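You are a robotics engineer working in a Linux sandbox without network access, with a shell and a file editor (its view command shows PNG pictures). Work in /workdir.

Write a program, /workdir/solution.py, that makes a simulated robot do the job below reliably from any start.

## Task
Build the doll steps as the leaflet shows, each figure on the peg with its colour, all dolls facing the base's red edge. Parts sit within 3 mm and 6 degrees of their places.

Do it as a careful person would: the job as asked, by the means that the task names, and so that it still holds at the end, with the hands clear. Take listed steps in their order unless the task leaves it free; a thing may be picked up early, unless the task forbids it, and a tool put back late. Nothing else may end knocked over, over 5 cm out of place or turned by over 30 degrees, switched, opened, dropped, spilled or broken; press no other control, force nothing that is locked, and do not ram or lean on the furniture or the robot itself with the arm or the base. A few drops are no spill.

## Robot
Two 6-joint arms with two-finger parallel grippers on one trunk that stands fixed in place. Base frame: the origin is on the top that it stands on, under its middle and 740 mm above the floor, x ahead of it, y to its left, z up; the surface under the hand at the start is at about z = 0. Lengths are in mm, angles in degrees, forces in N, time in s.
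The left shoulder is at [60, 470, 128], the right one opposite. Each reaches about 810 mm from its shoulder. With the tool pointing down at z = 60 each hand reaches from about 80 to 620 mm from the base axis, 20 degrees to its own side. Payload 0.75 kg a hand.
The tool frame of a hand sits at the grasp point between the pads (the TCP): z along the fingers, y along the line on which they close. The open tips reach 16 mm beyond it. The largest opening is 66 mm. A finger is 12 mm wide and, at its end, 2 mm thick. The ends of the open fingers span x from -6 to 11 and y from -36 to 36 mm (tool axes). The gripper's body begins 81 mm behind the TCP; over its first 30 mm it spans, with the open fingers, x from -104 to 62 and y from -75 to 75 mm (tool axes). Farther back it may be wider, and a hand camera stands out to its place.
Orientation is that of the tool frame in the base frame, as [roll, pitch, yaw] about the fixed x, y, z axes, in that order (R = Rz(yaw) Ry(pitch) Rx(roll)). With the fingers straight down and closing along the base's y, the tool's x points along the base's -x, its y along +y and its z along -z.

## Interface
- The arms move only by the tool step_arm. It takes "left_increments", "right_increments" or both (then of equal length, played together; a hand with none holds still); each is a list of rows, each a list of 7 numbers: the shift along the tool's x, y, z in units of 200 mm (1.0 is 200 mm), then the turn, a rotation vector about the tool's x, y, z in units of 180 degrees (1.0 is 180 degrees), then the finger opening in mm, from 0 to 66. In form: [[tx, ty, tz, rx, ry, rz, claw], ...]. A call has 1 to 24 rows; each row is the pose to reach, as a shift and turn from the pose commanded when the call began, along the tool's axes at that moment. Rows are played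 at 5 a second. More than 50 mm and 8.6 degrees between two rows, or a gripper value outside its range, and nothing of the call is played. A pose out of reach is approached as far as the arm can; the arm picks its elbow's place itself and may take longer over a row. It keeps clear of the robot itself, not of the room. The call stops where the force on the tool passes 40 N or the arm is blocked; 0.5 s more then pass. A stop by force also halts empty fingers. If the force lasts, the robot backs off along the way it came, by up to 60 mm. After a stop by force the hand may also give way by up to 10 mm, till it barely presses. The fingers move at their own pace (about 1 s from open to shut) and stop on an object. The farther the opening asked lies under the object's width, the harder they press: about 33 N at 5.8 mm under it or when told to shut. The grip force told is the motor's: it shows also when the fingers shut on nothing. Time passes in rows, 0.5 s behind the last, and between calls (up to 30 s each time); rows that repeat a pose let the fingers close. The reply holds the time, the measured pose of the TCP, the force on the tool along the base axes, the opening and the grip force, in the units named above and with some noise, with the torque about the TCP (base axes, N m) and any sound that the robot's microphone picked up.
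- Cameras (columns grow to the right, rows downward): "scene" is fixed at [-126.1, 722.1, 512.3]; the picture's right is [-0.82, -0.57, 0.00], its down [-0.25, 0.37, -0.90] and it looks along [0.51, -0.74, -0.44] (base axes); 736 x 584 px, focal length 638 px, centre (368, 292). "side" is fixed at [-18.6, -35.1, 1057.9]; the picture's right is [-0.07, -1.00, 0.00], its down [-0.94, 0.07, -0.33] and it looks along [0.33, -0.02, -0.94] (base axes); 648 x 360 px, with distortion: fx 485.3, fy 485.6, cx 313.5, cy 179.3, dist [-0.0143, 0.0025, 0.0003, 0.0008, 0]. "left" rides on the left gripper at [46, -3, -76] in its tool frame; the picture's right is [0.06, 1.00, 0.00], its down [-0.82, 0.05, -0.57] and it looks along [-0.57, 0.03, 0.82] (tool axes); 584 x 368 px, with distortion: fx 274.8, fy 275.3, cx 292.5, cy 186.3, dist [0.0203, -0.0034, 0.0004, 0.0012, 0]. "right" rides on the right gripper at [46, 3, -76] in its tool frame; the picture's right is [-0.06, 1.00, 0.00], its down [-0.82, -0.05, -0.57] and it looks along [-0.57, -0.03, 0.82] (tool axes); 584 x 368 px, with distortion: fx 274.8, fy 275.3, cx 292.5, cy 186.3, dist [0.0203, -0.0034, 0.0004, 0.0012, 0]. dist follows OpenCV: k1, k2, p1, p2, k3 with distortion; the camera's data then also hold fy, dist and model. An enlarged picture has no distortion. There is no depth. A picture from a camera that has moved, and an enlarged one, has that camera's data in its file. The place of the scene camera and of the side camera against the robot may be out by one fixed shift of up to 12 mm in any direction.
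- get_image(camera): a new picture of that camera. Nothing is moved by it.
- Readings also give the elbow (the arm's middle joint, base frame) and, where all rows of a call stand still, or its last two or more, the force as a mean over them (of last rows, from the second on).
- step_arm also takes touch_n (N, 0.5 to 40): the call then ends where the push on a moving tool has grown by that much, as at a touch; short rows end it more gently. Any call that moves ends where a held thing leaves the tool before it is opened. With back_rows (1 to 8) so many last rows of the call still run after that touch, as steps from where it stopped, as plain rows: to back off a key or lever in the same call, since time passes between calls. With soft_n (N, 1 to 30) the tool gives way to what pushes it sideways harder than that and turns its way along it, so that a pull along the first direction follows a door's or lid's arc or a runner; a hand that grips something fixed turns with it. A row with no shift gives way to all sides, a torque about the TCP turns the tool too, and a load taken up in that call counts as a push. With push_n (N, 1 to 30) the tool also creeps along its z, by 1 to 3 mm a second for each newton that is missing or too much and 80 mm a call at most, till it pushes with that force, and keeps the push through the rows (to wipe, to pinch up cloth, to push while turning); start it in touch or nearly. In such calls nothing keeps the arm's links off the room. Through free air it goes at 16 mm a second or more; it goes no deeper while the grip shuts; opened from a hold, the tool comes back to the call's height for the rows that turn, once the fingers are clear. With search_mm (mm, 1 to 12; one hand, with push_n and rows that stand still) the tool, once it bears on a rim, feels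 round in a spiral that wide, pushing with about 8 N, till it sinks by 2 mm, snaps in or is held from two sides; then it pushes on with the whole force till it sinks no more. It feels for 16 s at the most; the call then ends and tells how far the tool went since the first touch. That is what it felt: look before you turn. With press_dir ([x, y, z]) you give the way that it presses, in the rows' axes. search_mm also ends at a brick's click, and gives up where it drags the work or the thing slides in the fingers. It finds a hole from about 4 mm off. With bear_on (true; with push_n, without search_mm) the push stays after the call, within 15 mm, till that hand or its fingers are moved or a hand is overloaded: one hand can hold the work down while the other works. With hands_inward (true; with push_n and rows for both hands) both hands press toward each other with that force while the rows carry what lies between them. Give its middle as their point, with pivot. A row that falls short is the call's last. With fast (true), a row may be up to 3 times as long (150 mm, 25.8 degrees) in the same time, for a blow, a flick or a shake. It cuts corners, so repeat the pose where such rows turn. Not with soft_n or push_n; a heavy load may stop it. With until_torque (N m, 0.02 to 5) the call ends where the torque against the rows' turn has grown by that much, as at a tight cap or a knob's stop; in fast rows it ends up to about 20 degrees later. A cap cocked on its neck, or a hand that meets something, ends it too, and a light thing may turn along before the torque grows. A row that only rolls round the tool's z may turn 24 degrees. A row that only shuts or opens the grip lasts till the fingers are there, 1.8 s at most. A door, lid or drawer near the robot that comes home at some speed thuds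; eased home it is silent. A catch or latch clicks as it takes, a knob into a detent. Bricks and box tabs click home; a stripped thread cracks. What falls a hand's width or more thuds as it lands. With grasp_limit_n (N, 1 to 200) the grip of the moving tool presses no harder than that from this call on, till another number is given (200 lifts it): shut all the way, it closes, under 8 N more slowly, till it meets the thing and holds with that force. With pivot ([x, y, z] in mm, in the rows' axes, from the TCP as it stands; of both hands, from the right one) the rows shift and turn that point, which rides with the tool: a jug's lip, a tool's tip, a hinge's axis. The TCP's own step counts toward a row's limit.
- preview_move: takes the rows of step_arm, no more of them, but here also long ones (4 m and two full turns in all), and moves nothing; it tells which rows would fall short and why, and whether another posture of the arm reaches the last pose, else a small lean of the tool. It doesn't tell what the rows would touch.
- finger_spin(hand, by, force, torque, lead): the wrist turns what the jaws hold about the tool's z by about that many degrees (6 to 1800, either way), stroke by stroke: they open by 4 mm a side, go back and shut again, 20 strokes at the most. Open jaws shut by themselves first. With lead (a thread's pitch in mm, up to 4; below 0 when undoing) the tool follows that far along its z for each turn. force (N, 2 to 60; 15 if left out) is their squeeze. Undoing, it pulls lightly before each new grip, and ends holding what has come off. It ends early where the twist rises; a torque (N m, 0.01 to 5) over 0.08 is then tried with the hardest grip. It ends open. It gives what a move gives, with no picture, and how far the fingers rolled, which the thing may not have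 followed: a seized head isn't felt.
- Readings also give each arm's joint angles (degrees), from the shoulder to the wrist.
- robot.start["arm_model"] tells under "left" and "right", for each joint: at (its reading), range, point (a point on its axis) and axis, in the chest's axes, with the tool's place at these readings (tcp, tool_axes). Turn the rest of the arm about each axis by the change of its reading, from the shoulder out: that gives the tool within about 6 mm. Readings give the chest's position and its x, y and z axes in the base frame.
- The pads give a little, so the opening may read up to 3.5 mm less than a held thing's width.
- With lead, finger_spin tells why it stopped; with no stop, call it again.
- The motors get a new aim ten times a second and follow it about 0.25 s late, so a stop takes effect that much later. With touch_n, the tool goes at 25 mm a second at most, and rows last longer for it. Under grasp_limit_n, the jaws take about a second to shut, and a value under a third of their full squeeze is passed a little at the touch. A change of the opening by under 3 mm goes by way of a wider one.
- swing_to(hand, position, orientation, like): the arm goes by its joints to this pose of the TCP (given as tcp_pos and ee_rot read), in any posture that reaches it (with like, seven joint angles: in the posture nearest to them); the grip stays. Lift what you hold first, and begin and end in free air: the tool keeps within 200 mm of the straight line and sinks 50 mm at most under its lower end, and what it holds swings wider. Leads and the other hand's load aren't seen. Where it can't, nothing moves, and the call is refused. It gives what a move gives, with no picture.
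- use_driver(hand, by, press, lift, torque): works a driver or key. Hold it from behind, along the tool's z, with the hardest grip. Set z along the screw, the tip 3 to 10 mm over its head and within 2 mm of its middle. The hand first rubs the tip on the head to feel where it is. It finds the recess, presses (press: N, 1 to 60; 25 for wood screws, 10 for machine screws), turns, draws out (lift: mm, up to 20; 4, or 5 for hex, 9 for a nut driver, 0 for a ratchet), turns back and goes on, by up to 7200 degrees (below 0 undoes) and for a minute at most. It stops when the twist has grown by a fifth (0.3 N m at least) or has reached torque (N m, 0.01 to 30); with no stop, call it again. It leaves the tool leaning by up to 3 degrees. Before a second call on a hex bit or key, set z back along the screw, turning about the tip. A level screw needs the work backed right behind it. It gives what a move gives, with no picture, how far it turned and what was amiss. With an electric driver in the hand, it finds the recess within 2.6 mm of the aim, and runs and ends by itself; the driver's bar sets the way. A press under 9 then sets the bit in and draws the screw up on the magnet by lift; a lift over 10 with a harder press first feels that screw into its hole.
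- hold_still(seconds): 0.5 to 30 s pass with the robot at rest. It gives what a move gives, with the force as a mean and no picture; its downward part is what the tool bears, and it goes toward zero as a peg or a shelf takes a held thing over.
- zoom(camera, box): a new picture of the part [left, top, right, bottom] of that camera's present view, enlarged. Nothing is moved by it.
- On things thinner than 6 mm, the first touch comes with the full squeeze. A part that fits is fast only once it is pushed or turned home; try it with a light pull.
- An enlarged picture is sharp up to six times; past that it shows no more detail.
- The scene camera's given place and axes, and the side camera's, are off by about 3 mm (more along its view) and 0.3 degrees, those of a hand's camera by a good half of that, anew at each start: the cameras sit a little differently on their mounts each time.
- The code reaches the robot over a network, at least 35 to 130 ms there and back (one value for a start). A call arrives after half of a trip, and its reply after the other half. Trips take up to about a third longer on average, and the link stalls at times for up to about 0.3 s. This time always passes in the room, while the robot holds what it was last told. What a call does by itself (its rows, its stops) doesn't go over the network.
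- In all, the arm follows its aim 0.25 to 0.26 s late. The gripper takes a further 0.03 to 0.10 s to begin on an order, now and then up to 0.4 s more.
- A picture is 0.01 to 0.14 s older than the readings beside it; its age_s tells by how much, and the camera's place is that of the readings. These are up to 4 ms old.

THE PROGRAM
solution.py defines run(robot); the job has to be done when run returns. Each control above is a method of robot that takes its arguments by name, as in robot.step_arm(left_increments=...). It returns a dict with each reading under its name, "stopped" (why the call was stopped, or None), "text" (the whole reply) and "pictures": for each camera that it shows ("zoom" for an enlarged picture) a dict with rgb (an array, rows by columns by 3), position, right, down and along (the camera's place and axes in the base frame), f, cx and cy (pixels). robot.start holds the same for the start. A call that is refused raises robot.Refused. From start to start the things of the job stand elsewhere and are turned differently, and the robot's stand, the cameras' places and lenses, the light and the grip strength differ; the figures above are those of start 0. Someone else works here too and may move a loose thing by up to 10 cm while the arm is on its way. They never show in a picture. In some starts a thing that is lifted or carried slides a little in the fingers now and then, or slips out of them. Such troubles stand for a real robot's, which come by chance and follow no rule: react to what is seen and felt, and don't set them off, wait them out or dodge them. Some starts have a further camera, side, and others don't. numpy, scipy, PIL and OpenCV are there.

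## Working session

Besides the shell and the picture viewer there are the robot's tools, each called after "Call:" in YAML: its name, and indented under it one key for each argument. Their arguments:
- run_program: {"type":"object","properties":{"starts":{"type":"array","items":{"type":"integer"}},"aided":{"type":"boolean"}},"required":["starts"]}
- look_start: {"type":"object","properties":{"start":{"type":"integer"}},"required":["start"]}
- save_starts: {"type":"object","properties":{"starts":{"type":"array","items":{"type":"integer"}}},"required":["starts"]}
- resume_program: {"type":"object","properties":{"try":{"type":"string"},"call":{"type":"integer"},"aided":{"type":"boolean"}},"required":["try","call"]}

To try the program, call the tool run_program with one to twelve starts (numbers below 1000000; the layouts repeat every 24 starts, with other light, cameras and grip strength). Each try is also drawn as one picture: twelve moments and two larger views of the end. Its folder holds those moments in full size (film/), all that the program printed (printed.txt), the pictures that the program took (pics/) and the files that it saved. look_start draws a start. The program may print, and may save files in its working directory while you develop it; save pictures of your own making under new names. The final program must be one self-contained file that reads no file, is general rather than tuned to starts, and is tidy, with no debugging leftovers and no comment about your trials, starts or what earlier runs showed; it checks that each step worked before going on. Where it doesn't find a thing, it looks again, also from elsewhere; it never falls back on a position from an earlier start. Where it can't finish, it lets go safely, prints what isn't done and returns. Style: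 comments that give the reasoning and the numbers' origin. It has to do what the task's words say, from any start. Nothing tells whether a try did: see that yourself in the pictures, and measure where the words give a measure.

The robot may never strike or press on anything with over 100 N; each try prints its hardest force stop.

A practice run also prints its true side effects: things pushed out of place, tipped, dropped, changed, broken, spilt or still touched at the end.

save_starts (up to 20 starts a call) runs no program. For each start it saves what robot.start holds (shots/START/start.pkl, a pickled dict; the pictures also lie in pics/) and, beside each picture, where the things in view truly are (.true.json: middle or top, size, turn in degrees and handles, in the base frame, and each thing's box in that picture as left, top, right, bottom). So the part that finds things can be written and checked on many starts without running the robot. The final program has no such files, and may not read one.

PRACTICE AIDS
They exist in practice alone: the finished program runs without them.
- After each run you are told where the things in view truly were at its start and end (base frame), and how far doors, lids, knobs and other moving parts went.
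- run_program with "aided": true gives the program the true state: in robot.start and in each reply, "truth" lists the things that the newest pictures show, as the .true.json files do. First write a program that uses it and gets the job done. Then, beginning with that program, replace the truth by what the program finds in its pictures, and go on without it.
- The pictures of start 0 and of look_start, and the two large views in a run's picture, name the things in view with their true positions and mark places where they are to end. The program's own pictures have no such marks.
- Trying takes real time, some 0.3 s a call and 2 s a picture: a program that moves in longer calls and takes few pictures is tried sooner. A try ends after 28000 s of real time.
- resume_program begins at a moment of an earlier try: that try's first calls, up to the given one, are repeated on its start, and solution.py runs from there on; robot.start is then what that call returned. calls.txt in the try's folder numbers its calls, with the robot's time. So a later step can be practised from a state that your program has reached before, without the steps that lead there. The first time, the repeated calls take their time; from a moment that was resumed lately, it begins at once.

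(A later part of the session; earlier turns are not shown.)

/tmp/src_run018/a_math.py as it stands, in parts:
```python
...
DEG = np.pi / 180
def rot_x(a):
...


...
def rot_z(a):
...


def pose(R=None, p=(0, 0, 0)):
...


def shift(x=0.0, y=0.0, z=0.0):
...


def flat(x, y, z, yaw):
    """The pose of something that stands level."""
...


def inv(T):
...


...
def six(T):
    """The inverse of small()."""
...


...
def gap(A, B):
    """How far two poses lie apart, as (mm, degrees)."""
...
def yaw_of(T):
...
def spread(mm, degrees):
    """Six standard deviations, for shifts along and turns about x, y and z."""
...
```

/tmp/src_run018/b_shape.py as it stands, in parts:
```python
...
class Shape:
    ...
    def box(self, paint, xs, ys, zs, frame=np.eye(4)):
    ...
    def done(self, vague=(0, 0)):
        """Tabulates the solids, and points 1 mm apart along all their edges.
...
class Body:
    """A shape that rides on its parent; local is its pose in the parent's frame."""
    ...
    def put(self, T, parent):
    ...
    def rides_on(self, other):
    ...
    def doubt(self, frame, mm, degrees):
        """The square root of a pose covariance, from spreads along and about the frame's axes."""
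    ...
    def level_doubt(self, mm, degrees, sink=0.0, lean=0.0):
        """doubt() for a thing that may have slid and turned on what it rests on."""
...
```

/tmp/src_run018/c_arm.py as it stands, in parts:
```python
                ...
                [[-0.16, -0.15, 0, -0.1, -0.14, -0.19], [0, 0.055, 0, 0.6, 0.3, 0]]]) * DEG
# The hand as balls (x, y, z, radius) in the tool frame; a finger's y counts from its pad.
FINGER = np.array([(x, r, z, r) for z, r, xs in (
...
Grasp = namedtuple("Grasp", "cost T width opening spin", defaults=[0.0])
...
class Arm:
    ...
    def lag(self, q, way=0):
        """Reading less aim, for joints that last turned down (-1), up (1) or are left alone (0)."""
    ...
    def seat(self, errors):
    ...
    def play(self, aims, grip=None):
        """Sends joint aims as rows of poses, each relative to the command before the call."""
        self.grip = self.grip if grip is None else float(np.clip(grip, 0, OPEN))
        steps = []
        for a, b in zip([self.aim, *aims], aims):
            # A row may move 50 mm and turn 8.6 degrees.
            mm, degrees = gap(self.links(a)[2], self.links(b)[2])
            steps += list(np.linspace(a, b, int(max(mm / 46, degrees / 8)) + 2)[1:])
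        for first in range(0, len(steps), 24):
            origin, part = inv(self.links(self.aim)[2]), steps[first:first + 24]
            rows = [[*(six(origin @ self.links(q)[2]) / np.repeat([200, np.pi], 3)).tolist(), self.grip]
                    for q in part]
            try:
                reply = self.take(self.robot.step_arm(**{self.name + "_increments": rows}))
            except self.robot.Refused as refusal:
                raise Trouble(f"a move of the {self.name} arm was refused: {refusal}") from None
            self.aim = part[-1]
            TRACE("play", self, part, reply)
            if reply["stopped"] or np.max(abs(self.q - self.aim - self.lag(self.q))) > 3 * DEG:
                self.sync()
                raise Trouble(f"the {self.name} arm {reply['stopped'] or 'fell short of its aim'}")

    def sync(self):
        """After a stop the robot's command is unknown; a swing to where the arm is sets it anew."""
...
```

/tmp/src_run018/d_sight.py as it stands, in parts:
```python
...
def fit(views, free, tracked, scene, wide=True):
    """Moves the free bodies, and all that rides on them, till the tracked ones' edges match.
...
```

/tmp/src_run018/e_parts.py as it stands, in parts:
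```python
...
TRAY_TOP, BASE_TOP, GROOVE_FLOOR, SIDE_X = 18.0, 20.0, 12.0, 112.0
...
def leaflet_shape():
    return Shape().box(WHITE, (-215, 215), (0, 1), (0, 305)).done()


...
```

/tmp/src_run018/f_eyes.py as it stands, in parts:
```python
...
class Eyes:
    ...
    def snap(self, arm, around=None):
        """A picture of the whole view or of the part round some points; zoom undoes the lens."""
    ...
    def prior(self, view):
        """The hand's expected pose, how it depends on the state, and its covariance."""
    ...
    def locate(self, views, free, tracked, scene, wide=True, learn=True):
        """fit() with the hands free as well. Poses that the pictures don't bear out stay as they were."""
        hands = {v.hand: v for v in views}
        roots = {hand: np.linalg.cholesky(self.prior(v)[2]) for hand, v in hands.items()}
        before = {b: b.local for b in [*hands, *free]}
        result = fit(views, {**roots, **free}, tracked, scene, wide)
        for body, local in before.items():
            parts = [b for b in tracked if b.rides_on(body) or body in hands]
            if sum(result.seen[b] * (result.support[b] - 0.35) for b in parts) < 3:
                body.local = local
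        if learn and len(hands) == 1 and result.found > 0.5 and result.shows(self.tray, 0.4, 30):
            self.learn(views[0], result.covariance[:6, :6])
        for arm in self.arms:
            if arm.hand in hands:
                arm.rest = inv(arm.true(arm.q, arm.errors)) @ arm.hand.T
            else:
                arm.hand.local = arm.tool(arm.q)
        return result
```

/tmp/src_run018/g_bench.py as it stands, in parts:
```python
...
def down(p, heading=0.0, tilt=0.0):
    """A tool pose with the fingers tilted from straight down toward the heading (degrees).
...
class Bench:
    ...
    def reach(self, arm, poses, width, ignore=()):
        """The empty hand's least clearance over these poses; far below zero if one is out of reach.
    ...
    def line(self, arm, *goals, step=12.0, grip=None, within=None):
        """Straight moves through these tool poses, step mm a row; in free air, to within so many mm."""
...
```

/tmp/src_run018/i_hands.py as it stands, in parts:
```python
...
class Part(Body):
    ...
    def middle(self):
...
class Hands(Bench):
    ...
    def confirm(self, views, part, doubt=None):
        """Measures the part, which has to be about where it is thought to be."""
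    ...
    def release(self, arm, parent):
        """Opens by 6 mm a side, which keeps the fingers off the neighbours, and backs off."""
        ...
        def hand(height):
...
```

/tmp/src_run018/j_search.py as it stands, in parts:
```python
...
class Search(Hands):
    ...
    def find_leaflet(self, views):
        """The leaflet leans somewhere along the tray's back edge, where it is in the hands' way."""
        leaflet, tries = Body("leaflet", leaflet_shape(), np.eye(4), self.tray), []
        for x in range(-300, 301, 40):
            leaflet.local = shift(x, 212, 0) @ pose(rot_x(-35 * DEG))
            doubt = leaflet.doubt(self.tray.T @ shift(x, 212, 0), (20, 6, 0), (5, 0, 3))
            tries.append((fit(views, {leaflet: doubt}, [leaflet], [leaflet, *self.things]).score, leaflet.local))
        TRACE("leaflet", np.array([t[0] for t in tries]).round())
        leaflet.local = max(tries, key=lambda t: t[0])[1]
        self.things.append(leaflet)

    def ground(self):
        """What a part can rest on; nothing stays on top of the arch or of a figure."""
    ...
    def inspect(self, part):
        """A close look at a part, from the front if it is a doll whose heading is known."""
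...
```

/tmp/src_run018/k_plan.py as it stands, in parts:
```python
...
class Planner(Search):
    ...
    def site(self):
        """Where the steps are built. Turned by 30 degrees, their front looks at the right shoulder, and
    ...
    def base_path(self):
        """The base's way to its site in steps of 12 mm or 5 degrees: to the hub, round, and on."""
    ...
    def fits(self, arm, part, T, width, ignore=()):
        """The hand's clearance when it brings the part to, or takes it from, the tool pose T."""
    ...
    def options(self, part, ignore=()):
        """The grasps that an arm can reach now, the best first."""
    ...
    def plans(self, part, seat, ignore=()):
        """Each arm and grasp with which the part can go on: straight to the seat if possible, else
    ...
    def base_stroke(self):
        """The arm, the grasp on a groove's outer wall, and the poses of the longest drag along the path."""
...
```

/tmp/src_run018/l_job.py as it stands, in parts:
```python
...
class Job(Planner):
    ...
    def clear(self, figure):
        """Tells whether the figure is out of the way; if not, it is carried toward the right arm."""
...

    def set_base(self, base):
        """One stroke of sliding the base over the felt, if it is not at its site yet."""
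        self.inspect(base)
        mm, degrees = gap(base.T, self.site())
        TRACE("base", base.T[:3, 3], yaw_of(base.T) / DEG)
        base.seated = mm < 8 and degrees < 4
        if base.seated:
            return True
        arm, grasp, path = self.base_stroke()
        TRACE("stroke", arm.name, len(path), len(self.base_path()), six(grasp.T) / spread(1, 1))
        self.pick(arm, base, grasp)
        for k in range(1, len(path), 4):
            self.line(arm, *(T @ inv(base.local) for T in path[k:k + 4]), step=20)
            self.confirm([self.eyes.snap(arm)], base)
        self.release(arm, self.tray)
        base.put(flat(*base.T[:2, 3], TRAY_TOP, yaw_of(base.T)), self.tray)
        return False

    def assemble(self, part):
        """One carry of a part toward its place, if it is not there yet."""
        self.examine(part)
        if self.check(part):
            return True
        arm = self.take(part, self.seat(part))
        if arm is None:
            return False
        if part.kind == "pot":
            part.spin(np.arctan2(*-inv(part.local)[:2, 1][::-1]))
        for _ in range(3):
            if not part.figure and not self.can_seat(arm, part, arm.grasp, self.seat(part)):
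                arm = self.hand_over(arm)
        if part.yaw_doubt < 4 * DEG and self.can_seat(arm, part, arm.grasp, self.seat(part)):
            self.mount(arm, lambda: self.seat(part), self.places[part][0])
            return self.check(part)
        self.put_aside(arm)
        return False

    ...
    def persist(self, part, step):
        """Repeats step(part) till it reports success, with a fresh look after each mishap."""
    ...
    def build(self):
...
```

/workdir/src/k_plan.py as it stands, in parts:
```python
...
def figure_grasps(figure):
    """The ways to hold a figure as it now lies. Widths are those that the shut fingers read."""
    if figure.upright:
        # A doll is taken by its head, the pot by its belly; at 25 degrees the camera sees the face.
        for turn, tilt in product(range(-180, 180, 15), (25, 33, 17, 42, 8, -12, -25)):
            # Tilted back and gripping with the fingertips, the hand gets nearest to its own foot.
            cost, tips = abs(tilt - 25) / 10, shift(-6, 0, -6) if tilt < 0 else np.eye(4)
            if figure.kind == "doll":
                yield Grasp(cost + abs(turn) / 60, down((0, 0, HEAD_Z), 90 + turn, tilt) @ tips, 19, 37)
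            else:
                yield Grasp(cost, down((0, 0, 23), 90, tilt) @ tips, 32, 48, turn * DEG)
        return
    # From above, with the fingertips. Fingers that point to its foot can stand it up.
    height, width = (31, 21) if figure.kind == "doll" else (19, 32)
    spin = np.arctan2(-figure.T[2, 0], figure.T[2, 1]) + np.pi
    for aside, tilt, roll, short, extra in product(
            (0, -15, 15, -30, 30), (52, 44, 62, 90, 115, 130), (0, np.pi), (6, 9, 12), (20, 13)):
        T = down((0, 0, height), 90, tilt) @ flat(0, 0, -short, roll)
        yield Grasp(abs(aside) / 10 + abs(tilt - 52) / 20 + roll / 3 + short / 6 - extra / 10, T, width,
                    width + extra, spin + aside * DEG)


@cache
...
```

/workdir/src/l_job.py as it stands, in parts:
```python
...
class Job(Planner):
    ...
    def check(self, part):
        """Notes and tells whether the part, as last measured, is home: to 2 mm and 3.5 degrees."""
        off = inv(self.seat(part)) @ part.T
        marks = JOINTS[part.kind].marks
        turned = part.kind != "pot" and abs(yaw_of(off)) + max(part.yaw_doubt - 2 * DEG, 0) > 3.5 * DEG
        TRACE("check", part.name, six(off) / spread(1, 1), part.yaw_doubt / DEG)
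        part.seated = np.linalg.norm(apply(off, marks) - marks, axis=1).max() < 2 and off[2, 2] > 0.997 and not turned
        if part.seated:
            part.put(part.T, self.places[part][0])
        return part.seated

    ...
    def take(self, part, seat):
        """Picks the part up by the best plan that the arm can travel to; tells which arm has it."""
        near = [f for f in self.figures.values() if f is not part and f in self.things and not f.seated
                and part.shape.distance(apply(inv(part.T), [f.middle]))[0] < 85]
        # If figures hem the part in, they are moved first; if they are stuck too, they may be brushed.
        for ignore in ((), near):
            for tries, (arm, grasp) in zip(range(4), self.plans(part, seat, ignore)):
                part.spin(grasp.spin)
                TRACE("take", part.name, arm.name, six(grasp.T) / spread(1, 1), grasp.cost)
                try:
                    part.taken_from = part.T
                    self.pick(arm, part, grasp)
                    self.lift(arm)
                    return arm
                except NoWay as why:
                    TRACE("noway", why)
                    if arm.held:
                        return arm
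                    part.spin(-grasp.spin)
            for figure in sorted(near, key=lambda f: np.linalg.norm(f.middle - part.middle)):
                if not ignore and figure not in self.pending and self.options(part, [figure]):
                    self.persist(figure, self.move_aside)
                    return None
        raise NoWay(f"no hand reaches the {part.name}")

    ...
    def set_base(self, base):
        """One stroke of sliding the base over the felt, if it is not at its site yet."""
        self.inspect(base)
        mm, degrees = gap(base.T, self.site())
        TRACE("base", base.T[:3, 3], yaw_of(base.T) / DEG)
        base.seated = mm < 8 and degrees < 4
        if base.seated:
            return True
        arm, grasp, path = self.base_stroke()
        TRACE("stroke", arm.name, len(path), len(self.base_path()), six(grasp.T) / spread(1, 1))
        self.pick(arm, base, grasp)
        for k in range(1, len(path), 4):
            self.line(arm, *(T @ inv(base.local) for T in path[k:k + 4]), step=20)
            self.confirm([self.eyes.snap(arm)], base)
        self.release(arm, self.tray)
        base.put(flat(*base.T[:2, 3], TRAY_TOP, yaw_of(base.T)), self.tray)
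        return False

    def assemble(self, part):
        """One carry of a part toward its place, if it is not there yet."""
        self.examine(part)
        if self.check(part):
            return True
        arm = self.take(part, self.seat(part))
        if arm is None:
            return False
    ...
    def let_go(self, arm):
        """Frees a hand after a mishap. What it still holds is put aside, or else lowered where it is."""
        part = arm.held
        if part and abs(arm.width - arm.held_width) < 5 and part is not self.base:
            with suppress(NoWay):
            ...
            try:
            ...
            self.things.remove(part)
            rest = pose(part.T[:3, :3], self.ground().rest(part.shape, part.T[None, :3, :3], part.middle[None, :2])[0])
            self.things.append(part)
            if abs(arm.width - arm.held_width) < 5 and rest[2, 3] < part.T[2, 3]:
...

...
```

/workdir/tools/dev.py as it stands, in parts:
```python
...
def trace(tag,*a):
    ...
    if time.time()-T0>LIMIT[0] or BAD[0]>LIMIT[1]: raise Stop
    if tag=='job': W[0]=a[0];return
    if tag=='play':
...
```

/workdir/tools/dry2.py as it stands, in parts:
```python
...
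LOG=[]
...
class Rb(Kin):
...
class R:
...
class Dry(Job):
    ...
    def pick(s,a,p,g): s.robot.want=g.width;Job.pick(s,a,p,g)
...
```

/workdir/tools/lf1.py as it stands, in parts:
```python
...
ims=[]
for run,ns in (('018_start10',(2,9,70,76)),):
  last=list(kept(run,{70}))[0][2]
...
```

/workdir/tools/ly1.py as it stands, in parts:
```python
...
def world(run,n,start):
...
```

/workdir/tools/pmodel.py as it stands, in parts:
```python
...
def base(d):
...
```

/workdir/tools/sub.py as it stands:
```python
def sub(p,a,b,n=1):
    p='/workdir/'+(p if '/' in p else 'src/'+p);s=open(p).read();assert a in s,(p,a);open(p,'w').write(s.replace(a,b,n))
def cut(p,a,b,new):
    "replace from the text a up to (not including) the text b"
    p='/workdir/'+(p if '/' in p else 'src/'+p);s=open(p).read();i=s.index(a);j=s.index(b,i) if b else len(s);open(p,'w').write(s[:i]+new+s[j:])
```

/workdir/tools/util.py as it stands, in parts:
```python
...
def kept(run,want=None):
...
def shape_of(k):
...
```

```bash
cd /workdir/tools; cat > wr1.py <<'E'
from util import *
for n,V,T,held in kept('018_start10',{88,97,106,107,108}):
  for mm,dg,ww in ((1.5,.4,0),(3,.6,0),(5,1,0),(8,1.5,0)):
    B={k:Body(k,shape_of(k),v) for k,v in T.items()}
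    for v in V:
      if not hasattr(v,'h0'): v.h0=v.hand.local
      v.hand.local=v.h0
    B[held[0]].put(T[held[0]],V[0].hand)
    free={v.hand:np.diag(spread(*((1.2,.3) if k==0 else (mm,dg)))) for k,v in enumerate(V)}
    p=B[held[0]];free[p]=p.doubt(V[0].hand.T,(1.5,.7,1.5),(1.5,2,1));free[B['base']]=B['base'].level_doubt(.3,.1)
    t=time.time();r=fit(V,free,[B['tray'],B['base'],p],list(B.values()))
    print(n,mm,'%.2f'%r.found,round(r.score),[round(float(x),2) for x in r.support.values()],six(inv(V[1].h0)@V[1].hand.T)/spread(1,1),'%.1fs'%(time.time()-t),V[1].f)
E
python3 wr1.py
```

```text
88 1.5 0.61 645 [0.59, 0.64, 0.6] [-0.24  0.39  0.04  0.17  0.1  -0.09] 0.2s 513.7
88 3 0.81 856 [0.72, 0.92, 0.74] [ 7.53 -4.14 -6.14  0.29 -0.64  0.22] 0.3s 513.7
88 5 0.82 856 [0.73, 0.93, 0.75] [ 7.77 -3.91 -6.36  0.35 -0.7   0.24] 0.3s 513.7
88 8 0.82 864 [0.75, 0.93, 0.75] [ 7.82 -3.89 -6.38  0.36 -0.71  0.25] 0.3s 513.7
97 1.5 0.65 750 [0.5, 0.67, 0.74] [ 0.06  0.89  0.43  0.26 -0.04 -0.02] 0.3s 514.8
97 3 0.86 958 [0.7, 0.94, 0.84] [ 6.86 -4.96 -8.94 -0.06 -0.14 -0.09] 0.5s 514.8
97 5 0.85 973 [0.67, 0.95, 0.82] [ 6.91 -5.04 -9.48 -0.11 -0.1  -0.13] 0.3s 514.8
97 8 0.86 973 [0.66, 0.95, 0.84] [ 6.81 -5.45 -9.6  -0.21 -0.05 -0.16] 0.3s 514.8
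106 1.5 0.66 740 [0.54, 0.65, 0.78] [-0.16  0.56  0.05  0.21  0.07 -0.07] 0.2s 515.6
106 3 0.86 972 [0.67, 0.95, 0.85] [ 7.   -5.24 -9.19 -0.13 -0.11 -0.12] 0.3s 515.6
106 5 0.86 983 [0.66, 0.95, 0.85] [ 7.07 -5.33 -9.61 -0.19 -0.09 -0.15] 0.3s 515.6
106 8 0.86 982 [0.67, 0.95, 0.85] [ 7.34 -5.78 -9.81 -0.34 -0.18 -0.1 ] 0.3s 515.6
107 1.5 0.64 673 [0.66, 0.55, 0.76] [ 1.03  1.64 -3.22  0.36 -0.21 -0.1 ] 0.3s 513.3
107 3 0.65 683 [0.64, 0.57, 0.77] [ 1.37  2.11 -3.96  0.45 -0.25 -0.12] 0.2s 513.3
107 5 0.62 660 [0.65, 0.51, 0.76] [ 0.72  1.57 -5.76  0.    0.35 -0.1 ] 0.3s 513.3
107 8 0.63 661 [0.63, 0.5, 0.8] [ 0.16  0.99 -7.51 -0.33  0.83 -0.22] 0.3s 513.3
108 1.5 0.65 716 [0.69, 0.58, 0.73] [ 0.3   0.62 -0.35  0.15 -0.07  0.03] 0.2s 512.4
108 3 0.64 719 [0.68, 0.57, 0.72] [ 0.57  1.07 -2.19  0.14  0.05 -0.05] 0.2s 512.4
108 5 0.66 722 [0.67, 0.61, 0.74] [ 0.16  0.39 -1.55 -0.01  0.11 -0.04] 0.3s 512.4
108 8 0.65 721 [0.69, 0.59, 0.73] [ 0.32  0.66 -1.18  0.1   0.01 -0.01] 0.3s 512.4
```

```bash
cd /workdir; grep -n "wide" src/*.py | cut -c1-140; for s in 13 17 21 12 8 3; do echo == $s; python3 tools/tr.py 018_$s 0 4000 +err +entered +BLOCKED +settle +check | grep -B5 -A0 BLOCKED | cut -c1-130; done
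```

```text
src/d_sight.py:178:def fit(views, free, tracked, scene, wide=True):
src/d_sight.py:189:    for stage in range(0 if wide else 1, 4):
src/f_eyes.py:114:    def locate(self, views, free, tracked, scene, wide=True, learn=True):
src/f_eyes.py:119:        result = fit(views, {**roots, **free}, tracked, scene, wide)
src/f_find.py:37:    The colours to expect of a wide surface are counted in the view itself, which allows for shadows
src/f_find.py:54:            wide = not fills and paint in (NOTHING, WOOD, FELT, WHITE, BLACK) and np.sum(region & view.free) > 5000
src/f_find.py:55:            shares = colour_shares(self.code[region & view.free]) if wide else np.exp(self.table[paint])
src/f_find.py:197:    # Only the back of the head in view leaves a wide range of turns equally good.
src/i_hands.py:69:            wide = part.doubt(part.parent.T, (5, 1, 5), (4, 12, 3)) if held else 3 * self.usual_doubt(part)
src/i_hands.py:70:            self.measure(views, {part: wide})
src/j_search.py:172:        wide = 100 + part.shape.radius
src/j_search.py:173:        ring = place + [(r * np.cos(a), r * np.sin(a), 0) for r in (20, 0.6 * wide) for a in np.arange(6) * 60 * DEG]
src/j_search.py:174:        self.fog = [Body("fog", Shape().disc(WOOD, *place[:2], 0, place[2] + part.shape.hi[2], wide).done(), np.eye(4))]
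== 13
400 settle 2 [-0.71 0.42 -0.75 0.45] -0.30
401 settle 3 [-0.51 1.84 0.33 1.34] 1.30
402 settle 4 [0.17 -0.05 -0.37 0.26] -0.50
405 entered [0.01 0.16 7.34 -0. -0.08 0.31] [-0.6 -6.1 5.8]
411 err first side [0.08 2.75 7.58 0.46 -0.61 -0.53]
411 BLOCKED
--
451 settle 7 [-0.98 0.37 -1.02 0.39] 0.20
451 settle 8 [-0.99 0.25 -1.03 0.27] 0.20
452 settle 9 [0.19 -0.39 0.27 -0.44] 0.30
455 entered [0.68 -0.12 7.53 0.04 -0.37 -0.14] [-0.8 -3.9 5. ]
461 err first side [0.55 0.27 3.81 2.6 -0.89 -0.65]
461 BLOCKED
--
833 settle 0 [-0.61 -0.43 -0.36 -0.01] -0.30
834 settle 1 [-1.49 0.32 -1.18 0.85] -1.10
835 settle 2 [-0.19 -0.42 0.06 0. ] -0.30
836 entered [0.31 -0.66 4.54 -0.19 -0.06 0.07] [-1.5 2.2 0.3]
841 err arch [0.61 0.5 3.58 0.17 -1.54 0.19]
841 BLOCKED
--
857 settle 1 [-0.96 -0.97 -0.8 -0.71] 1.30
858 settle 2 [-0.83 0.39 -0.71 0.58] -1.60
859 settle 3 [0.15 -0.47 0.39 -0.06] 0.80
861 entered [1.31 -0.22 6.28 0.07 -0.15 0.16] [-1.1 -0.3 1.9]
865 err arch [0.77 0.37 3.63 0.17 -1.45 0.17]
865 BLOCKED
== 17
742 settle 2 [0.15 -0.34 0.17 -0.28] -0.90
744 err arch [-0.03 0.26 12.82 -0.12 -1.06 0.08]
744 settle 0 [0.23 -0.07 0.38 0.2 ] -0.70
748 entered [2.07 -0.84 6.98 -0.02 -0.55 0.02] [-2.2 2.3 3.5]
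757 err arch [1.8 -0.95 6.92 -0.84 0.09 -0.1 ]
757 BLOCKED
== 21
431 settle 3 [-0.04 0.1 0.05 0.05] 0.20
433 err first side [-0.39 1.4 14.62 0.9 -0.07 -0. ]
433 settle 0 [0.12 0.48 0.12 0.48] 0.10
436 entered [-0.17 1.14 7.42 0.3 -0.16 -0.14] [-2. -4. 5.9]
443 err first side [-0.47 0.64 3.8 2.9 -0.38 -0.14]
443 BLOCKED
--
813 err arch [0.38 0.58 13.39 -0.28 -0.77 0.15]
813 settle 0 [0.6 -0.14 0.89 0.36] -0.10
814 settle 1 [-0.04 -0.68 0.57 0.37] 0.20
816 entered [1.48 -0.26 4.3 0.14 -0.04 0.33] [-1.8 0.9 1.2]
823 err arch [0.35 -1.54 3.89 -0.87 -1.8 -0.47]
823 BLOCKED
== 12
== 8
== 3
```

```bash
cd /workdir; python3 tools/tr.py 018_13 700 800 settle | cut -c1-330; echo; python3 tools/tr.py 018_17 1540 1660 settle | cut -c1-330
```

```text
701 line left [0.47 -0.61 1.06] [-0.05 0.07 -0.29 0.21 0.13 -0.18] [3.2 -8.9 0.9]
705 fit #98 lr 0.90 tray:37/.54 S1:52/.79 S2:119/.81 greenT:230/.97 yellowT:758/.93 arch:76/.89 base:72/.97
705 err yellow tread [0.12 -0.1 0.26 0.09 -0.84 0.17]
709 line left [0.96 0.16 -0.7 ] [0.1 -0.03 0.2 -0. -0.28 -0.03] [0. -1.8 -2.3]
711 fit #99 lr 0.93 tray:100/.81 S1:43/.91 S2:103/.86 greenT:253/.98 yellowT:600/.96 redT:17/.88 arch:93/.87 base:71/.96
711 check yellow tread [0.13 -0.05 0.21 -0.1 -0.55 0.11] 0.00
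711 check red tread [-146.22 187.38 -112.9 -0.06 -0.7 -59.44] 0.00
712 take red tread left [0. 0. 11. 0. 160. 0.] 0.00
717 fit #100 l 0.83 tray:71/.87 S1:61/.92 S2:42/.81 greenT:131/.79 yellowT:162/.75 redT:336/.98 base:206/.69
719 line left [1.2 -0.43 -0.87] [-0.05 0.25 -0.14 0.12 -0.24 -0.21] [1.1 0.5 1.9]
720 line left [-0.03 -0.09 -0.31] [-0.24 0.04 -0.08 0.63 -0.05 -0.83] [0.6 -0.5 2.1]
722 fit #101 l 0.89 tray:23/.83 S1:34/.97 S2:19/.74 greenT:56/.68 redT:431/.96 base:138/.85
723 at grasp [0.8 0. 0.09 -0.44 0.2 0.64]
727 width 51.00
730 TROUBLE red tread the left arm stopped in row 8 (left hand): the held thing left the tool; the commanded pose is now the measured one
736 line left [0.84 1.11 1.12] [0.12 -0.28 0.07 0.21 -0.14 -0.5 ] [0.8 -0.3 -3.7]
736 face left -180 [0, 260, 1.0]
740 fit #102 l 0.95 tray:119/.93 base:61/.98 redT:381/.98
740 check red tread [-147.2 187.72 -111.32 -0.08 -0.82 -60.13] 0.00
741 take red tread left [0. 0. 11. 0. 160. 0.] 0.00
747 fit #103 l 0.83 tray:74/.84 S1:61/.90 S2:44/.84 greenT:130/.76 yellowT:156/.76 base:200/.70 redT:336/.96
748 line left [-0.08 -0.17 0.28] [-0.07 -0.09 0.05 0.06 -0.1 0. ] [0.7 0.4 1.6]
750 line left [0.25 -0.07 0.37] [-0.16 -0.1 -0.01 0.44 -0.13 -0.49] [0.9 -0.1 2.8]
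751 fit #104 l 0.90 tray:19/.89 S1:37/.97 S2:22/.95 greenT:59/.66 base:132/.86 redT:431/.95
752 at grasp [0.14 -0.25 0.37 -0.25 -0.02 0.19]
756 width 51.00
759 line left [0.36 -0.66 -0.44] [-0.02 0.2 -0.13 -0.11 -0. 0.16] [-0.4 0.4 -4.1]
761 fit #105 l 0.82 tray:36/.92 S1:51/.98 S2:8/.88 greenT:139/.61 yellowT:78/.90 base:137/.55 redT:403/.97
766 face right 75 [62, 210, 1.0]
771 fit #106 lr 0.89 tray:186/.83 S1:61/.89 S2:59/.71 greenT:149/.97 yellowT:98/.95 arch:170/.69 redT:650/.96
771 err red tread [-4.65 -9.16 37.16 0.06 0.03 -0.06]
773 line left [-0.95 -0.2 -4.03] [-0.13 0.19 0.42 0.13 -0.3 -0.13] [0.4 -2.7 0.9]
775 fit #107 lr 0.90 tray:149/.82 S1:53/.85 S2:44/.68 greenT:129/.96 yellowT:180/.97 arch:152/.63 redT:740/.96
775 err red tread [-0.91 -0.92 15.81 0.27 0.06 -0.02]
781 fit #108 lr 0.89 tray:160/.86 S1:52/.79 S2:58/.66 greenT:138/.96 yellowT:184/.97 arch:149/.62 redT:717/.96
781 err red tread [-0.69 0.48 17.83 -0.17 -0.82 0. ]
784 entered [-0.14 -0.09 7.39 0.46 0.11 -0.19] [0.2 -1.7 1.3]
786 line left [0.81 -0.05 2. ] [0.07 -0.02 -0.33 -0. 0.24 0.11] [3.7 -8. 2.2]
789 fit #109 lr 0.92 tray:93/.83 S1:29/.76 S2:18/.61 greenT:134/.96 yellowT:216/.96 arch:142/.75 redT:784/.96
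789 err red tread [0.03 0.31 1.02 -0.09 -0.32 0.08]
792 line left [0.56 0.03 0.28] [0.09 -0.07 0.08 -0.09 -0.18 0.04] [-0.3 -0.4 -2.9]
794 fit #110 lr 0.92 tray:109/.91 S1:19/.74 S2:21/.81 greenT:137/.96 yellowT:225/.88 arch:147/.82 redT:628/.97
794 check red tread [-0.01 0.36 0.21 -0.39 -0.52 0.13] 0.00
794 check arch [-5.67 253.01 -116.74 -0.02 0.06 -59.98] 0.00
794 take arch left [0. 0. 94. 0. 158. 0.] 0.00
798 fit #111 l 0.88 tray:254/.92 S2:26/.85 arch:76/.82 base:19/.95 redT:15/1.00
799 line left [0.07 0.62 -0.64] [0.08 0.27 -0.33 0.05 0.49 0.07] [0.3 -0.5 2.6]
800 line left [-0.09 -0.09 -1.48] [0.02 0.07 0.19 -0.13 -0.24 -0.01] [2.3 -0.8 2.2]

1544 fit #222 r 0.89 tray:82/.89 blueD:82/1.00
1545 fit #223 r 0.81 tray:134/.87 blueD:196/.81
1545 facing blue doll 157.36 2.84 0.14
1545 check blue doll [293.47 -303.32 -57.13 -65.62 111.8 -110.68] 3.00
1547 take blue doll right [-0. -7.09 36.54 -96.18 96.18 46.91] -0.50
1556 fit #224 r 0.93 tray:78/.99 blueD:73/.99
1558 line right [-0.63 -1.42 -0.29] [-0.14 -0.01 -0.06 -0.36 0.04 -0.2 ] [0.5 -1.5 2.6]
1560 line right [0.73 -1.05 -0.52] [-0.03 0.2 -0.32 -0.27 0.08 -0.01] [0.5 -1.3 2.4]
1561 fit #225 r 0.89 tray:96/.99 blueD:103/.87
1562 at grasp [-0.41 0.84 -0.49 -0.74 -0.22 0.76]
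1565 width 19.50
1569 line right [-0.51 -0.18 -0.02] [-0.02 -0.06 0.06 -0.11 0. -0.04] [-1.3 0. -3.9]
1570 fit #226 r 0.92 tray:171/.99 blueD:95/.87
1571 fit #227 r 0.85 tray:151/.99 blueD:124/.75
1571 facing blue doll -14.05 8.11 0.22
1572 aside blue doll [340. -295. 18.] -57.99 1.00
1577 SHORT right [-21.6 18.27 -17.16 -26.68 26.74 101.54] [-10.44 4.08 132.36 56.08 60.96 -13.83] time: 959.4 | left_tcp_pos: [207.5, 68.6, 191.2] | left_ee_rot: [-179.3, 50.0, 133.3] | left_contact_f
1578 TROUBLE blue doll the right arm stopped in row 11 (right hand): the held thing left the tool; the commanded pose is now the measured one
1583 line left [0.35 0.13 -0.21] [-0.09 0.07 0.04 0.39 0.15 -0.38] [0.3 -4.8 -0.3]
1586 line right [0.2 -0.3 -0.02] [-0.04 0.04 -0.05 -0.03 0.01 0.24] [0.4 1.5 -2.1]
1587 face right 30 [30, 140, 1.0]
1592 fit #228 r 0.50 tray:150/.77 blueD:83/.07
1592 fit #229 r 0.49 tray:143/.76 blueD:83/.08
1592 fit #230 r 0.50 tray:149/.76 blueD:81/.09
1593 face right 60 [30, 230, 0.91]
1598 fit #231 r 0.84 tray:288/.82 S2:23/.96 greenT:15/.87 yellowT:16/1.00 redT:14/.93 arch:39/.97 base:36/.86
1598 face right -180 [30, 230, 0.91]
1605 fit #232 r 0.76 tray:216/.80
1605 found blue doll [349.45 -452.94 12.57] 94.80 0.75 0.21
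1606 face right 150 [30, 140, 1.0]
1610 fit #233 r 0.81 tray:149/.76 blueD:85/1.00
1611 fit #234 r 0.82 tray:38/1.00 blueD:207/.83
1611 facing blue doll -40.09 30.63 0.00
1612 face right 120 [30, 230, 0.91]
1617 fit #235 r 0.76 tray:199/.67 S1:10/1.00 S2:7/1.00 greenT:67/.70 yellowT:20/.95 redT:16/.81 arch:38/.95 base:91/.92
1618 face right 0 [30, 230, 0.91]
1626 fit #236 r 0.79 tray:97/.88
1627 found blue doll [352.4 -453.38 11.83] 98.00 1.26 0.64
1627 face right -15 [15, 140, 1.0]
1631 fit #237 r 0.87 tray:35/.94 blueD:86/.94
1632 fit #238 r 0.80 blueD:201/.84
1632 facing blue doll 19.24 32.27 0.00
1632 check blue doll [310.22 -314.35 -56.76 98.26 -15.77 14.27] 32.27
1633 take blue doll right [-0. -7.09 36.54 -96.18 96.18 46.91] -0.50
1642 fit #239 r 0.93 tray:86/.98 blueD:76/1.00
1644 line right [0.39 -0.24 -0.92] [-0.01 0.37 -0.21 -0.08 0.09 -0.12] [-0.4 -0.8 1.7]
1645 line right [0.27 -1.06 -0.4 ] [-0.18 0.2 -0.21 -0.25 0.11 -0. ] [0.4 -1.3 2.6]
1646 fit #240 r 0.78 tray:104/.73 blueD:106/.91
1647 at grasp [-0.18 1.02 -0.21 -0.3 -0.83 -1.23]
1650 width 19.50
1652 line right [0.28 -0.17 -0.63] [-0.06 0.16 0.08 0.33 -0.09 -0.54] [0.4 0. -3.9]
1654 fit #241 r 0.89 tray:70/.97 blueD:94/.93
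1655 fit #242 r 0.80 tray:98/.96 blueD:128/.74
1655 facing blue doll 177.93 30.22 0.00
1655 aside blue doll [340. -295. 18.] -27.99 1.00
```

```bash
cd /workdir/tools; python3 - <<'E'
from sub import *
sub('c_arm.py','''            if reply["stopped"] or np.max(abs(self.q - self.aim - self.lag(self.q))) > 3 * DEG:
''','''            if reply["stopped"] or np.any(abs(self.q - self.aim - self.lag(self.q)) > GIVE):
''')
sub('c_arm.py','''# The hand as balls''','''# A joint that rests farther from its aim than this is blocked; the wrist is the softest.
GIVE = np.array([3, 3, 3, 4.5, 4.5, 6]) * DEG
# The hand as balls''')
sub('e_parts.py','''    return Shape().box(WHITE, (-215, 215), (0, 1), (0, 305)).done()''','''    """An A3 sheet on a board."""
    return Shape().box(WHITE, (-210, 210), (0, 1), (0, 297)).done()''')
sub('j_search.py','pose(rot_x(-35 * DEG))','pose(rot_x(-30 * DEG))')
sub('j_search.py','(20, 6, 0), (5, 0, 3))','(20, 6, 0), (2, 0, 3))')
sub('d_sight.py','def fit(views, free, tracked, scene, wide=True):','def fit(views, free, tracked, scene):')
sub('d_sight.py','range(0 if wide else 1, 4)','range(4)')
cut('f_eyes.py','    def locate(','        for body, local in before.items():\n            parts','''    def locate(self, views, free, tracked, scene, learn=True):
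        """fit() with the hands free as well. Poses that the pictures don't bear out stay as they were."""
        hands = {v.hand: v for v in views}
        roots = {hand: np.linalg.cholesky(self.prior(v)[2]) for hand, v in hands.items()}
        before, tries = {b: b.local for b in [*hands, *free]}, []
        # In a new posture an arm can be a centimetre out, more than the filter expects, and the model
        # may then lock on to a neighbouring edge. So a poor match is sought again, three times as widely.
        for widen in (1, 3):
            result = fit(views, {**{hand: widen * root for hand, root in roots.items()}, **free}, tracked, scene)
            tries.append((result.found - 0.03 * widen, result, {b: b.local for b in before}))
            for body, local in before.items():
                body.local = local
            if result.found > 0.75:
                break
        _, result, after = max(tries, key=lambda t: t[0])
        if result is not tries[0][1]: TRACE("widened", tries[0][1].found, result.found)
''')
sub('f_eyes.py','''        for body, local in before.items():
            parts = [b for b in tracked if b.rides_on(body) or body in hands]
            if sum(result.seen[b] * (result.support[b] - 0.35) for b in parts) < 3:
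                body.local = local
''','''        for body, local in after.items():
            parts = [b for b in tracked if b.rides_on(body) or body in hands]
            if sum(result.seen[b] * (result.support[b] - 0.35) for b in parts) >= 3:
                body.local = local
''')
sub('f_eyes.py','        if result is not tries[0][1]: TRACE("widened", tries[0][1].found, result.found)\n','        TRACE("widened", tries[0][1].found, result.found)\n')
sub('/workdir/tools/dev.py'[9:],"    if tag=='job':","    if tag=='widened' and a[0]==a[1]: return\n    if tag=='job':")
sub('l_job.py','to 2 mm and 3.5 degrees','to 3 mm and 3.5 degrees')
sub('l_job.py','axis=1).max() < 2 and','axis=1).max() < 3 and')
cut('l_job.py','        for k in range(1, len(path), 4):','        self.release(arm, self.tray)\n        base.put','''        for k in range(1, len(path), 4):
            self.line(arm, *(T @ inv(base.local) for T in path[k:k + 4]), step=20)
            self.confirm([self.eyes.snap(arm)], base)
        # The wrist and the pads give under the felt's drag, so the hand aims past the end by what is missing.
        goal = path[-1] @ inv(base.local)
        for _ in range(2):
            mm, degrees = gap(base.T, path[-1])
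            goal = shift(*(path[-1] - base.T)[:2, 3]) @ base.T @ flat(0, 0, 0, yaw_of(inv(base.T) @ path[-1])) @ inv(base.T) @ goal
            TRACE("short", mm, degrees)
            if (mm < 5 and degrees < 2.5) or self.reach(arm, [goal], 15, [base]) < 0:
                break
            self.line(arm, goal, step=10)
            self.confirm([self.eyes.snap(arm)], base)
''')
sub('l_job.py','''            rest = pose(part.T[:3, :3], self.ground().rest(part.shape, part.T[None, :3, :3], part.middle[None, :2])[0])
''','''            R = rot_z(yaw_of(part.T)) if part.upright else part.T[:3, :3]
            rest = pose(R, self.ground().rest(part.shape, R[None], part.middle[None, :2])[0])
''')
sub('k_plan.py','''    # From above, with the fingertips. Fingers that point to its foot can stand it up.
    height, width = (31, 21) if figure.kind == "doll" else (19, 32)
    spin = np.arctan2(-figure.T[2, 0], figure.T[2, 1]) + np.pi
    for aside, tilt, roll, short, extra in product(
            (0, -15, 15, -30, 30), (52, 44, 62, 90, 115, 130), (0, np.pi), (6, 9, 12), (20, 13)):
        T = down((0, 0, height), 90, tilt) @ flat(0, 0, -short, roll)
        yield Grasp(abs(aside) / 10 + abs(tilt - 52) / 20 + roll / 3 + short / 6 - extra / 10, T, width,
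                    width + extra, spin + aside * DEG)
''','''    # From above, with the fingertips. Fingers that point to its foot can stand it up.
    # A doll is taken by the waist, or by the hem where something else is close to that.
    holds = [(0, 31, 21), (4, 10, 29)] if figure.kind == "doll" else [(0, 19, 32)]
    spin = np.arctan2(-figure.T[2, 0], figure.T[2, 1]) + np.pi
    for (cost, height, width), aside, tilt, roll, short, extra in product(
            holds, (0, -15, 15, -30, 30), (52, 44, 62, 90, 115, 130), (0, np.pi), (6, 9, 12), (20, 13)):
        cost += abs(aside) / 10 + abs(tilt - 52) / 20 + roll / 3 + short / 6 - extra / 10
        yield Grasp(cost, down((0, 0, height), 90, tilt) @ flat(0, 0, -short, roll), width, width + extra,
                    spin + aside * DEG)
''')
E
cat >> ly1.py <<'E'
E
python3 - <<'E'
from ly1 import *
j=world('018_start10',73,10);d=j.figures[ORANGE]
j.leaflet.local=pose(Rotation.from_rotvec(np.array([-29.41,-.64,1.66])*DEG).as_matrix(),(-153,219,0))
for a in j.arms: a.sync()
t=time.time();o=j.options(d);print(len(o),time.time()-t)
for a,g in o[:6]: print(a.name,round(g.cost,2),g.width,g.opening,six(g.T)/spread(1,1),j.fits(a,d,d.T@flat(0,0,0,g.spin)@g.T,g.opening))
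for _,(a,g) in zip(range(4),j.plans(d,j.seat(d))): print('plan',a.name,round(g.cost,2),g.width,g.opening,six(g.T)/spread(1,1),time.time()-t)
j.base.seated=False
LOG.clear();print(j.persist(d,j.clear));print([(a[0],*[np.round(x,1) if isinstance(x,np.ndarray) else x for x in a[1:]]) for a in LOG if a[0] in('take','aside','noway','TROUBLE')])
E
```

```text
18 0.4075582027435303
right 8.65 29 49 [ -0.   -10.88   4.93 -50.54  50.54  79.33] 4.57320226676076
right 9.35 29 42 [ -0.   -10.88   4.93 -50.54  50.54  79.33] 5.618599294243349
right 8.15 29 49 [ -0.    -8.16   6.2  -50.54  50.54  79.33] 1.9321221657593561
right 8.85 29 42 [ -0.    -8.16   6.2  -50.54  50.54  79.33] 2.8269404519693033
right 9.7 29 49 [ -0.   -10.88   4.93 -50.54 -50.54 -79.33] 3.7299328795222095
right 9.2 29 49 [ -0.    -8.16   6.2  -50.54 -50.54 -79.33] 1.4637672792418357
plan right 8.65 29 49 [ -0.   -10.88   4.93 -50.54  50.54  79.33] 1.5090017318725586
plan right 9.35 29 42 [ -0.   -10.88   4.93 -50.54  50.54  79.33] 1.5179576873779297
plan right 8.15 29 49 [ -0.    -8.16   6.2  -50.54  50.54  79.33] 1.5270180702209473
plan right 8.85 29 42 [ -0.    -8.16   6.2  -50.54  50.54  79.33] 1.5362215042114258
True
[('take', 'orange doll', 'right', array([ -0. , -10.9,   4.9, -50.5,  50.5,  79.3]), 8.65), ('aside', 'orange doll', array([ 351.1, -473.8,   17.5]), np.float64(77.16107948822643), np.float64(-0.1557054195731714))]
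```

```bash
cd /workdir/tools; python3 - <<'E'
from sub import *
cut('l_job.py','    def set_base(self, base):','    def assemble(','''    def set_base(self, base):
        """One stroke of sliding the base over the felt, if it is not at its site yet."""
        def level():
            return flat(*base.T[:2, 3], TRAY_TOP, yaw_of(base.T))

        self.inspect(base)
        TRACE("base", base.T[:3, 3], yaw_of(base.T) / DEG)
        base.seated = np.all(np.less(gap(base.T, self.site()), (10, 6)))
        if base.seated:
            return True
        arm, grasp, path = self.base_stroke()
        TRACE("stroke", arm.name, len(path), len(self.base_path()), six(grasp.T) / spread(1, 1))
        self.pick(arm, base, grasp)
        for k in range(1, len(path), 4):
            self.line(arm, *(T @ inv(base.local) for T in path[k:k + 4]), step=20)
            self.confirm([self.eyes.snap(arm)], base)
        # The wrist and the pads give under the felt's drag, so the hand aims past the end by what is missing.
        goal = path[-1] @ inv(base.local)
        for _ in range(2):
            goal = path[-1] @ inv(level()) @ goal
            TRACE("short", gap(level(), path[-1]))
            if np.all(np.less(gap(level(), path[-1]), (5, 2.5))) or self.reach(arm, [goal], 15, [base]) < 0:
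                break
            self.line(arm, goal, step=10)
            self.confirm([self.eyes.snap(arm)], base)
        self.release(arm, self.tray)
        base.put(level(), self.tray)
        return False

''')
E
cat > dry4.py <<'E'
"dry run with the site perturbed"
from dry2 import *
class D2(Dry):
    def set_base(s,b):
        T=s.site()@flat(*s.pert[:2],0,s.pert[2]*DEG);b.put(T,s.tray);b.seated=True;return True
for n in map(int,sys.argv[1:]):
  for pert in ((7,7,6),(-7,-7,-6),(7,-7,-6),(-7,7,6)):
    LOG.clear();rb=Rb(n);t=time.time();j=D2(rb);j.n=n;j.pert=pert;j.build()
    print(n,pert,'%.0fs'%(time.time()-t),'missing',[p.name for p in j.places if not p.seated],[str(a[-1]) for a in LOG if a[0] in('TROUBLE','noway')],flush=True)
E
(timeout 550 python3 dry4.py 6 9 > /tmp/a.txt 2>&1 &  timeout 550 python3 dry4.py 11 19 > /tmp/b.txt 2>&1; wait); cat /tmp/a.txt /tmp/b.txt
```

```text
Trying again, as no hand reaches the black doll.
Trying again, as no hand reaches the black doll.
6 (7, 7, 6) 34s missing [] ['no hand reaches the black doll', 'no hand reaches the black doll']
Trying again, as no hand reaches the black doll.
Trying again, as no hand reaches the black doll.
6 (-7, -7, -6) 28s missing [] ['no hand reaches the black doll', 'no hand reaches the black doll']
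Trying again, as no hand reaches the black doll.
Trying again, as no hand reaches the black doll.
6 (7, -7, -6) 29s missing [] ['no hand reaches the black doll', 'no hand reaches the black doll']
Trying again, as no hand reaches the black doll.
Trying again, as no hand reaches the black doll.
6 (-7, 7, 6) 31s missing [] ['no hand reaches the black doll', 'no hand reaches the black doll']
9 (7, 7, 6) 38s missing [] []
9 (-7, -7, -6) 35s missing [] []
9 (7, -7, -6) 37s missing [] []
9 (-7, 7, 6) 41s missing [] []
11 (7, 7, 6) 34s missing [] []
11 (-7, -7, -6) 29s missing [] []
11 (7, -7, -6) 27s missing [] []
11 (-7, 7, 6) 27s missing [] []
19 (7, 7, 6) 29s missing [] []
19 (-7, -7, -6) 25s missing [] []
19 (7, -7, -6) 25s missing [] []
19 (-7, 7, 6) 27s missing [] []
```

```bash
cd /workdir; python3 tools/build.py dev; cp -r src /tmp/src_run019; free -m; df -h /workdir | tail -1; du -sh runs
```

```text
2354 lines; long: 7
               total        used        free      shared  buff/cache   available
Mem:            3984         400        3318          13         513        3584
Swap:              0           0           0
/dev/vda        252G  7.1G   75G   9% /
4.7G	runs
```

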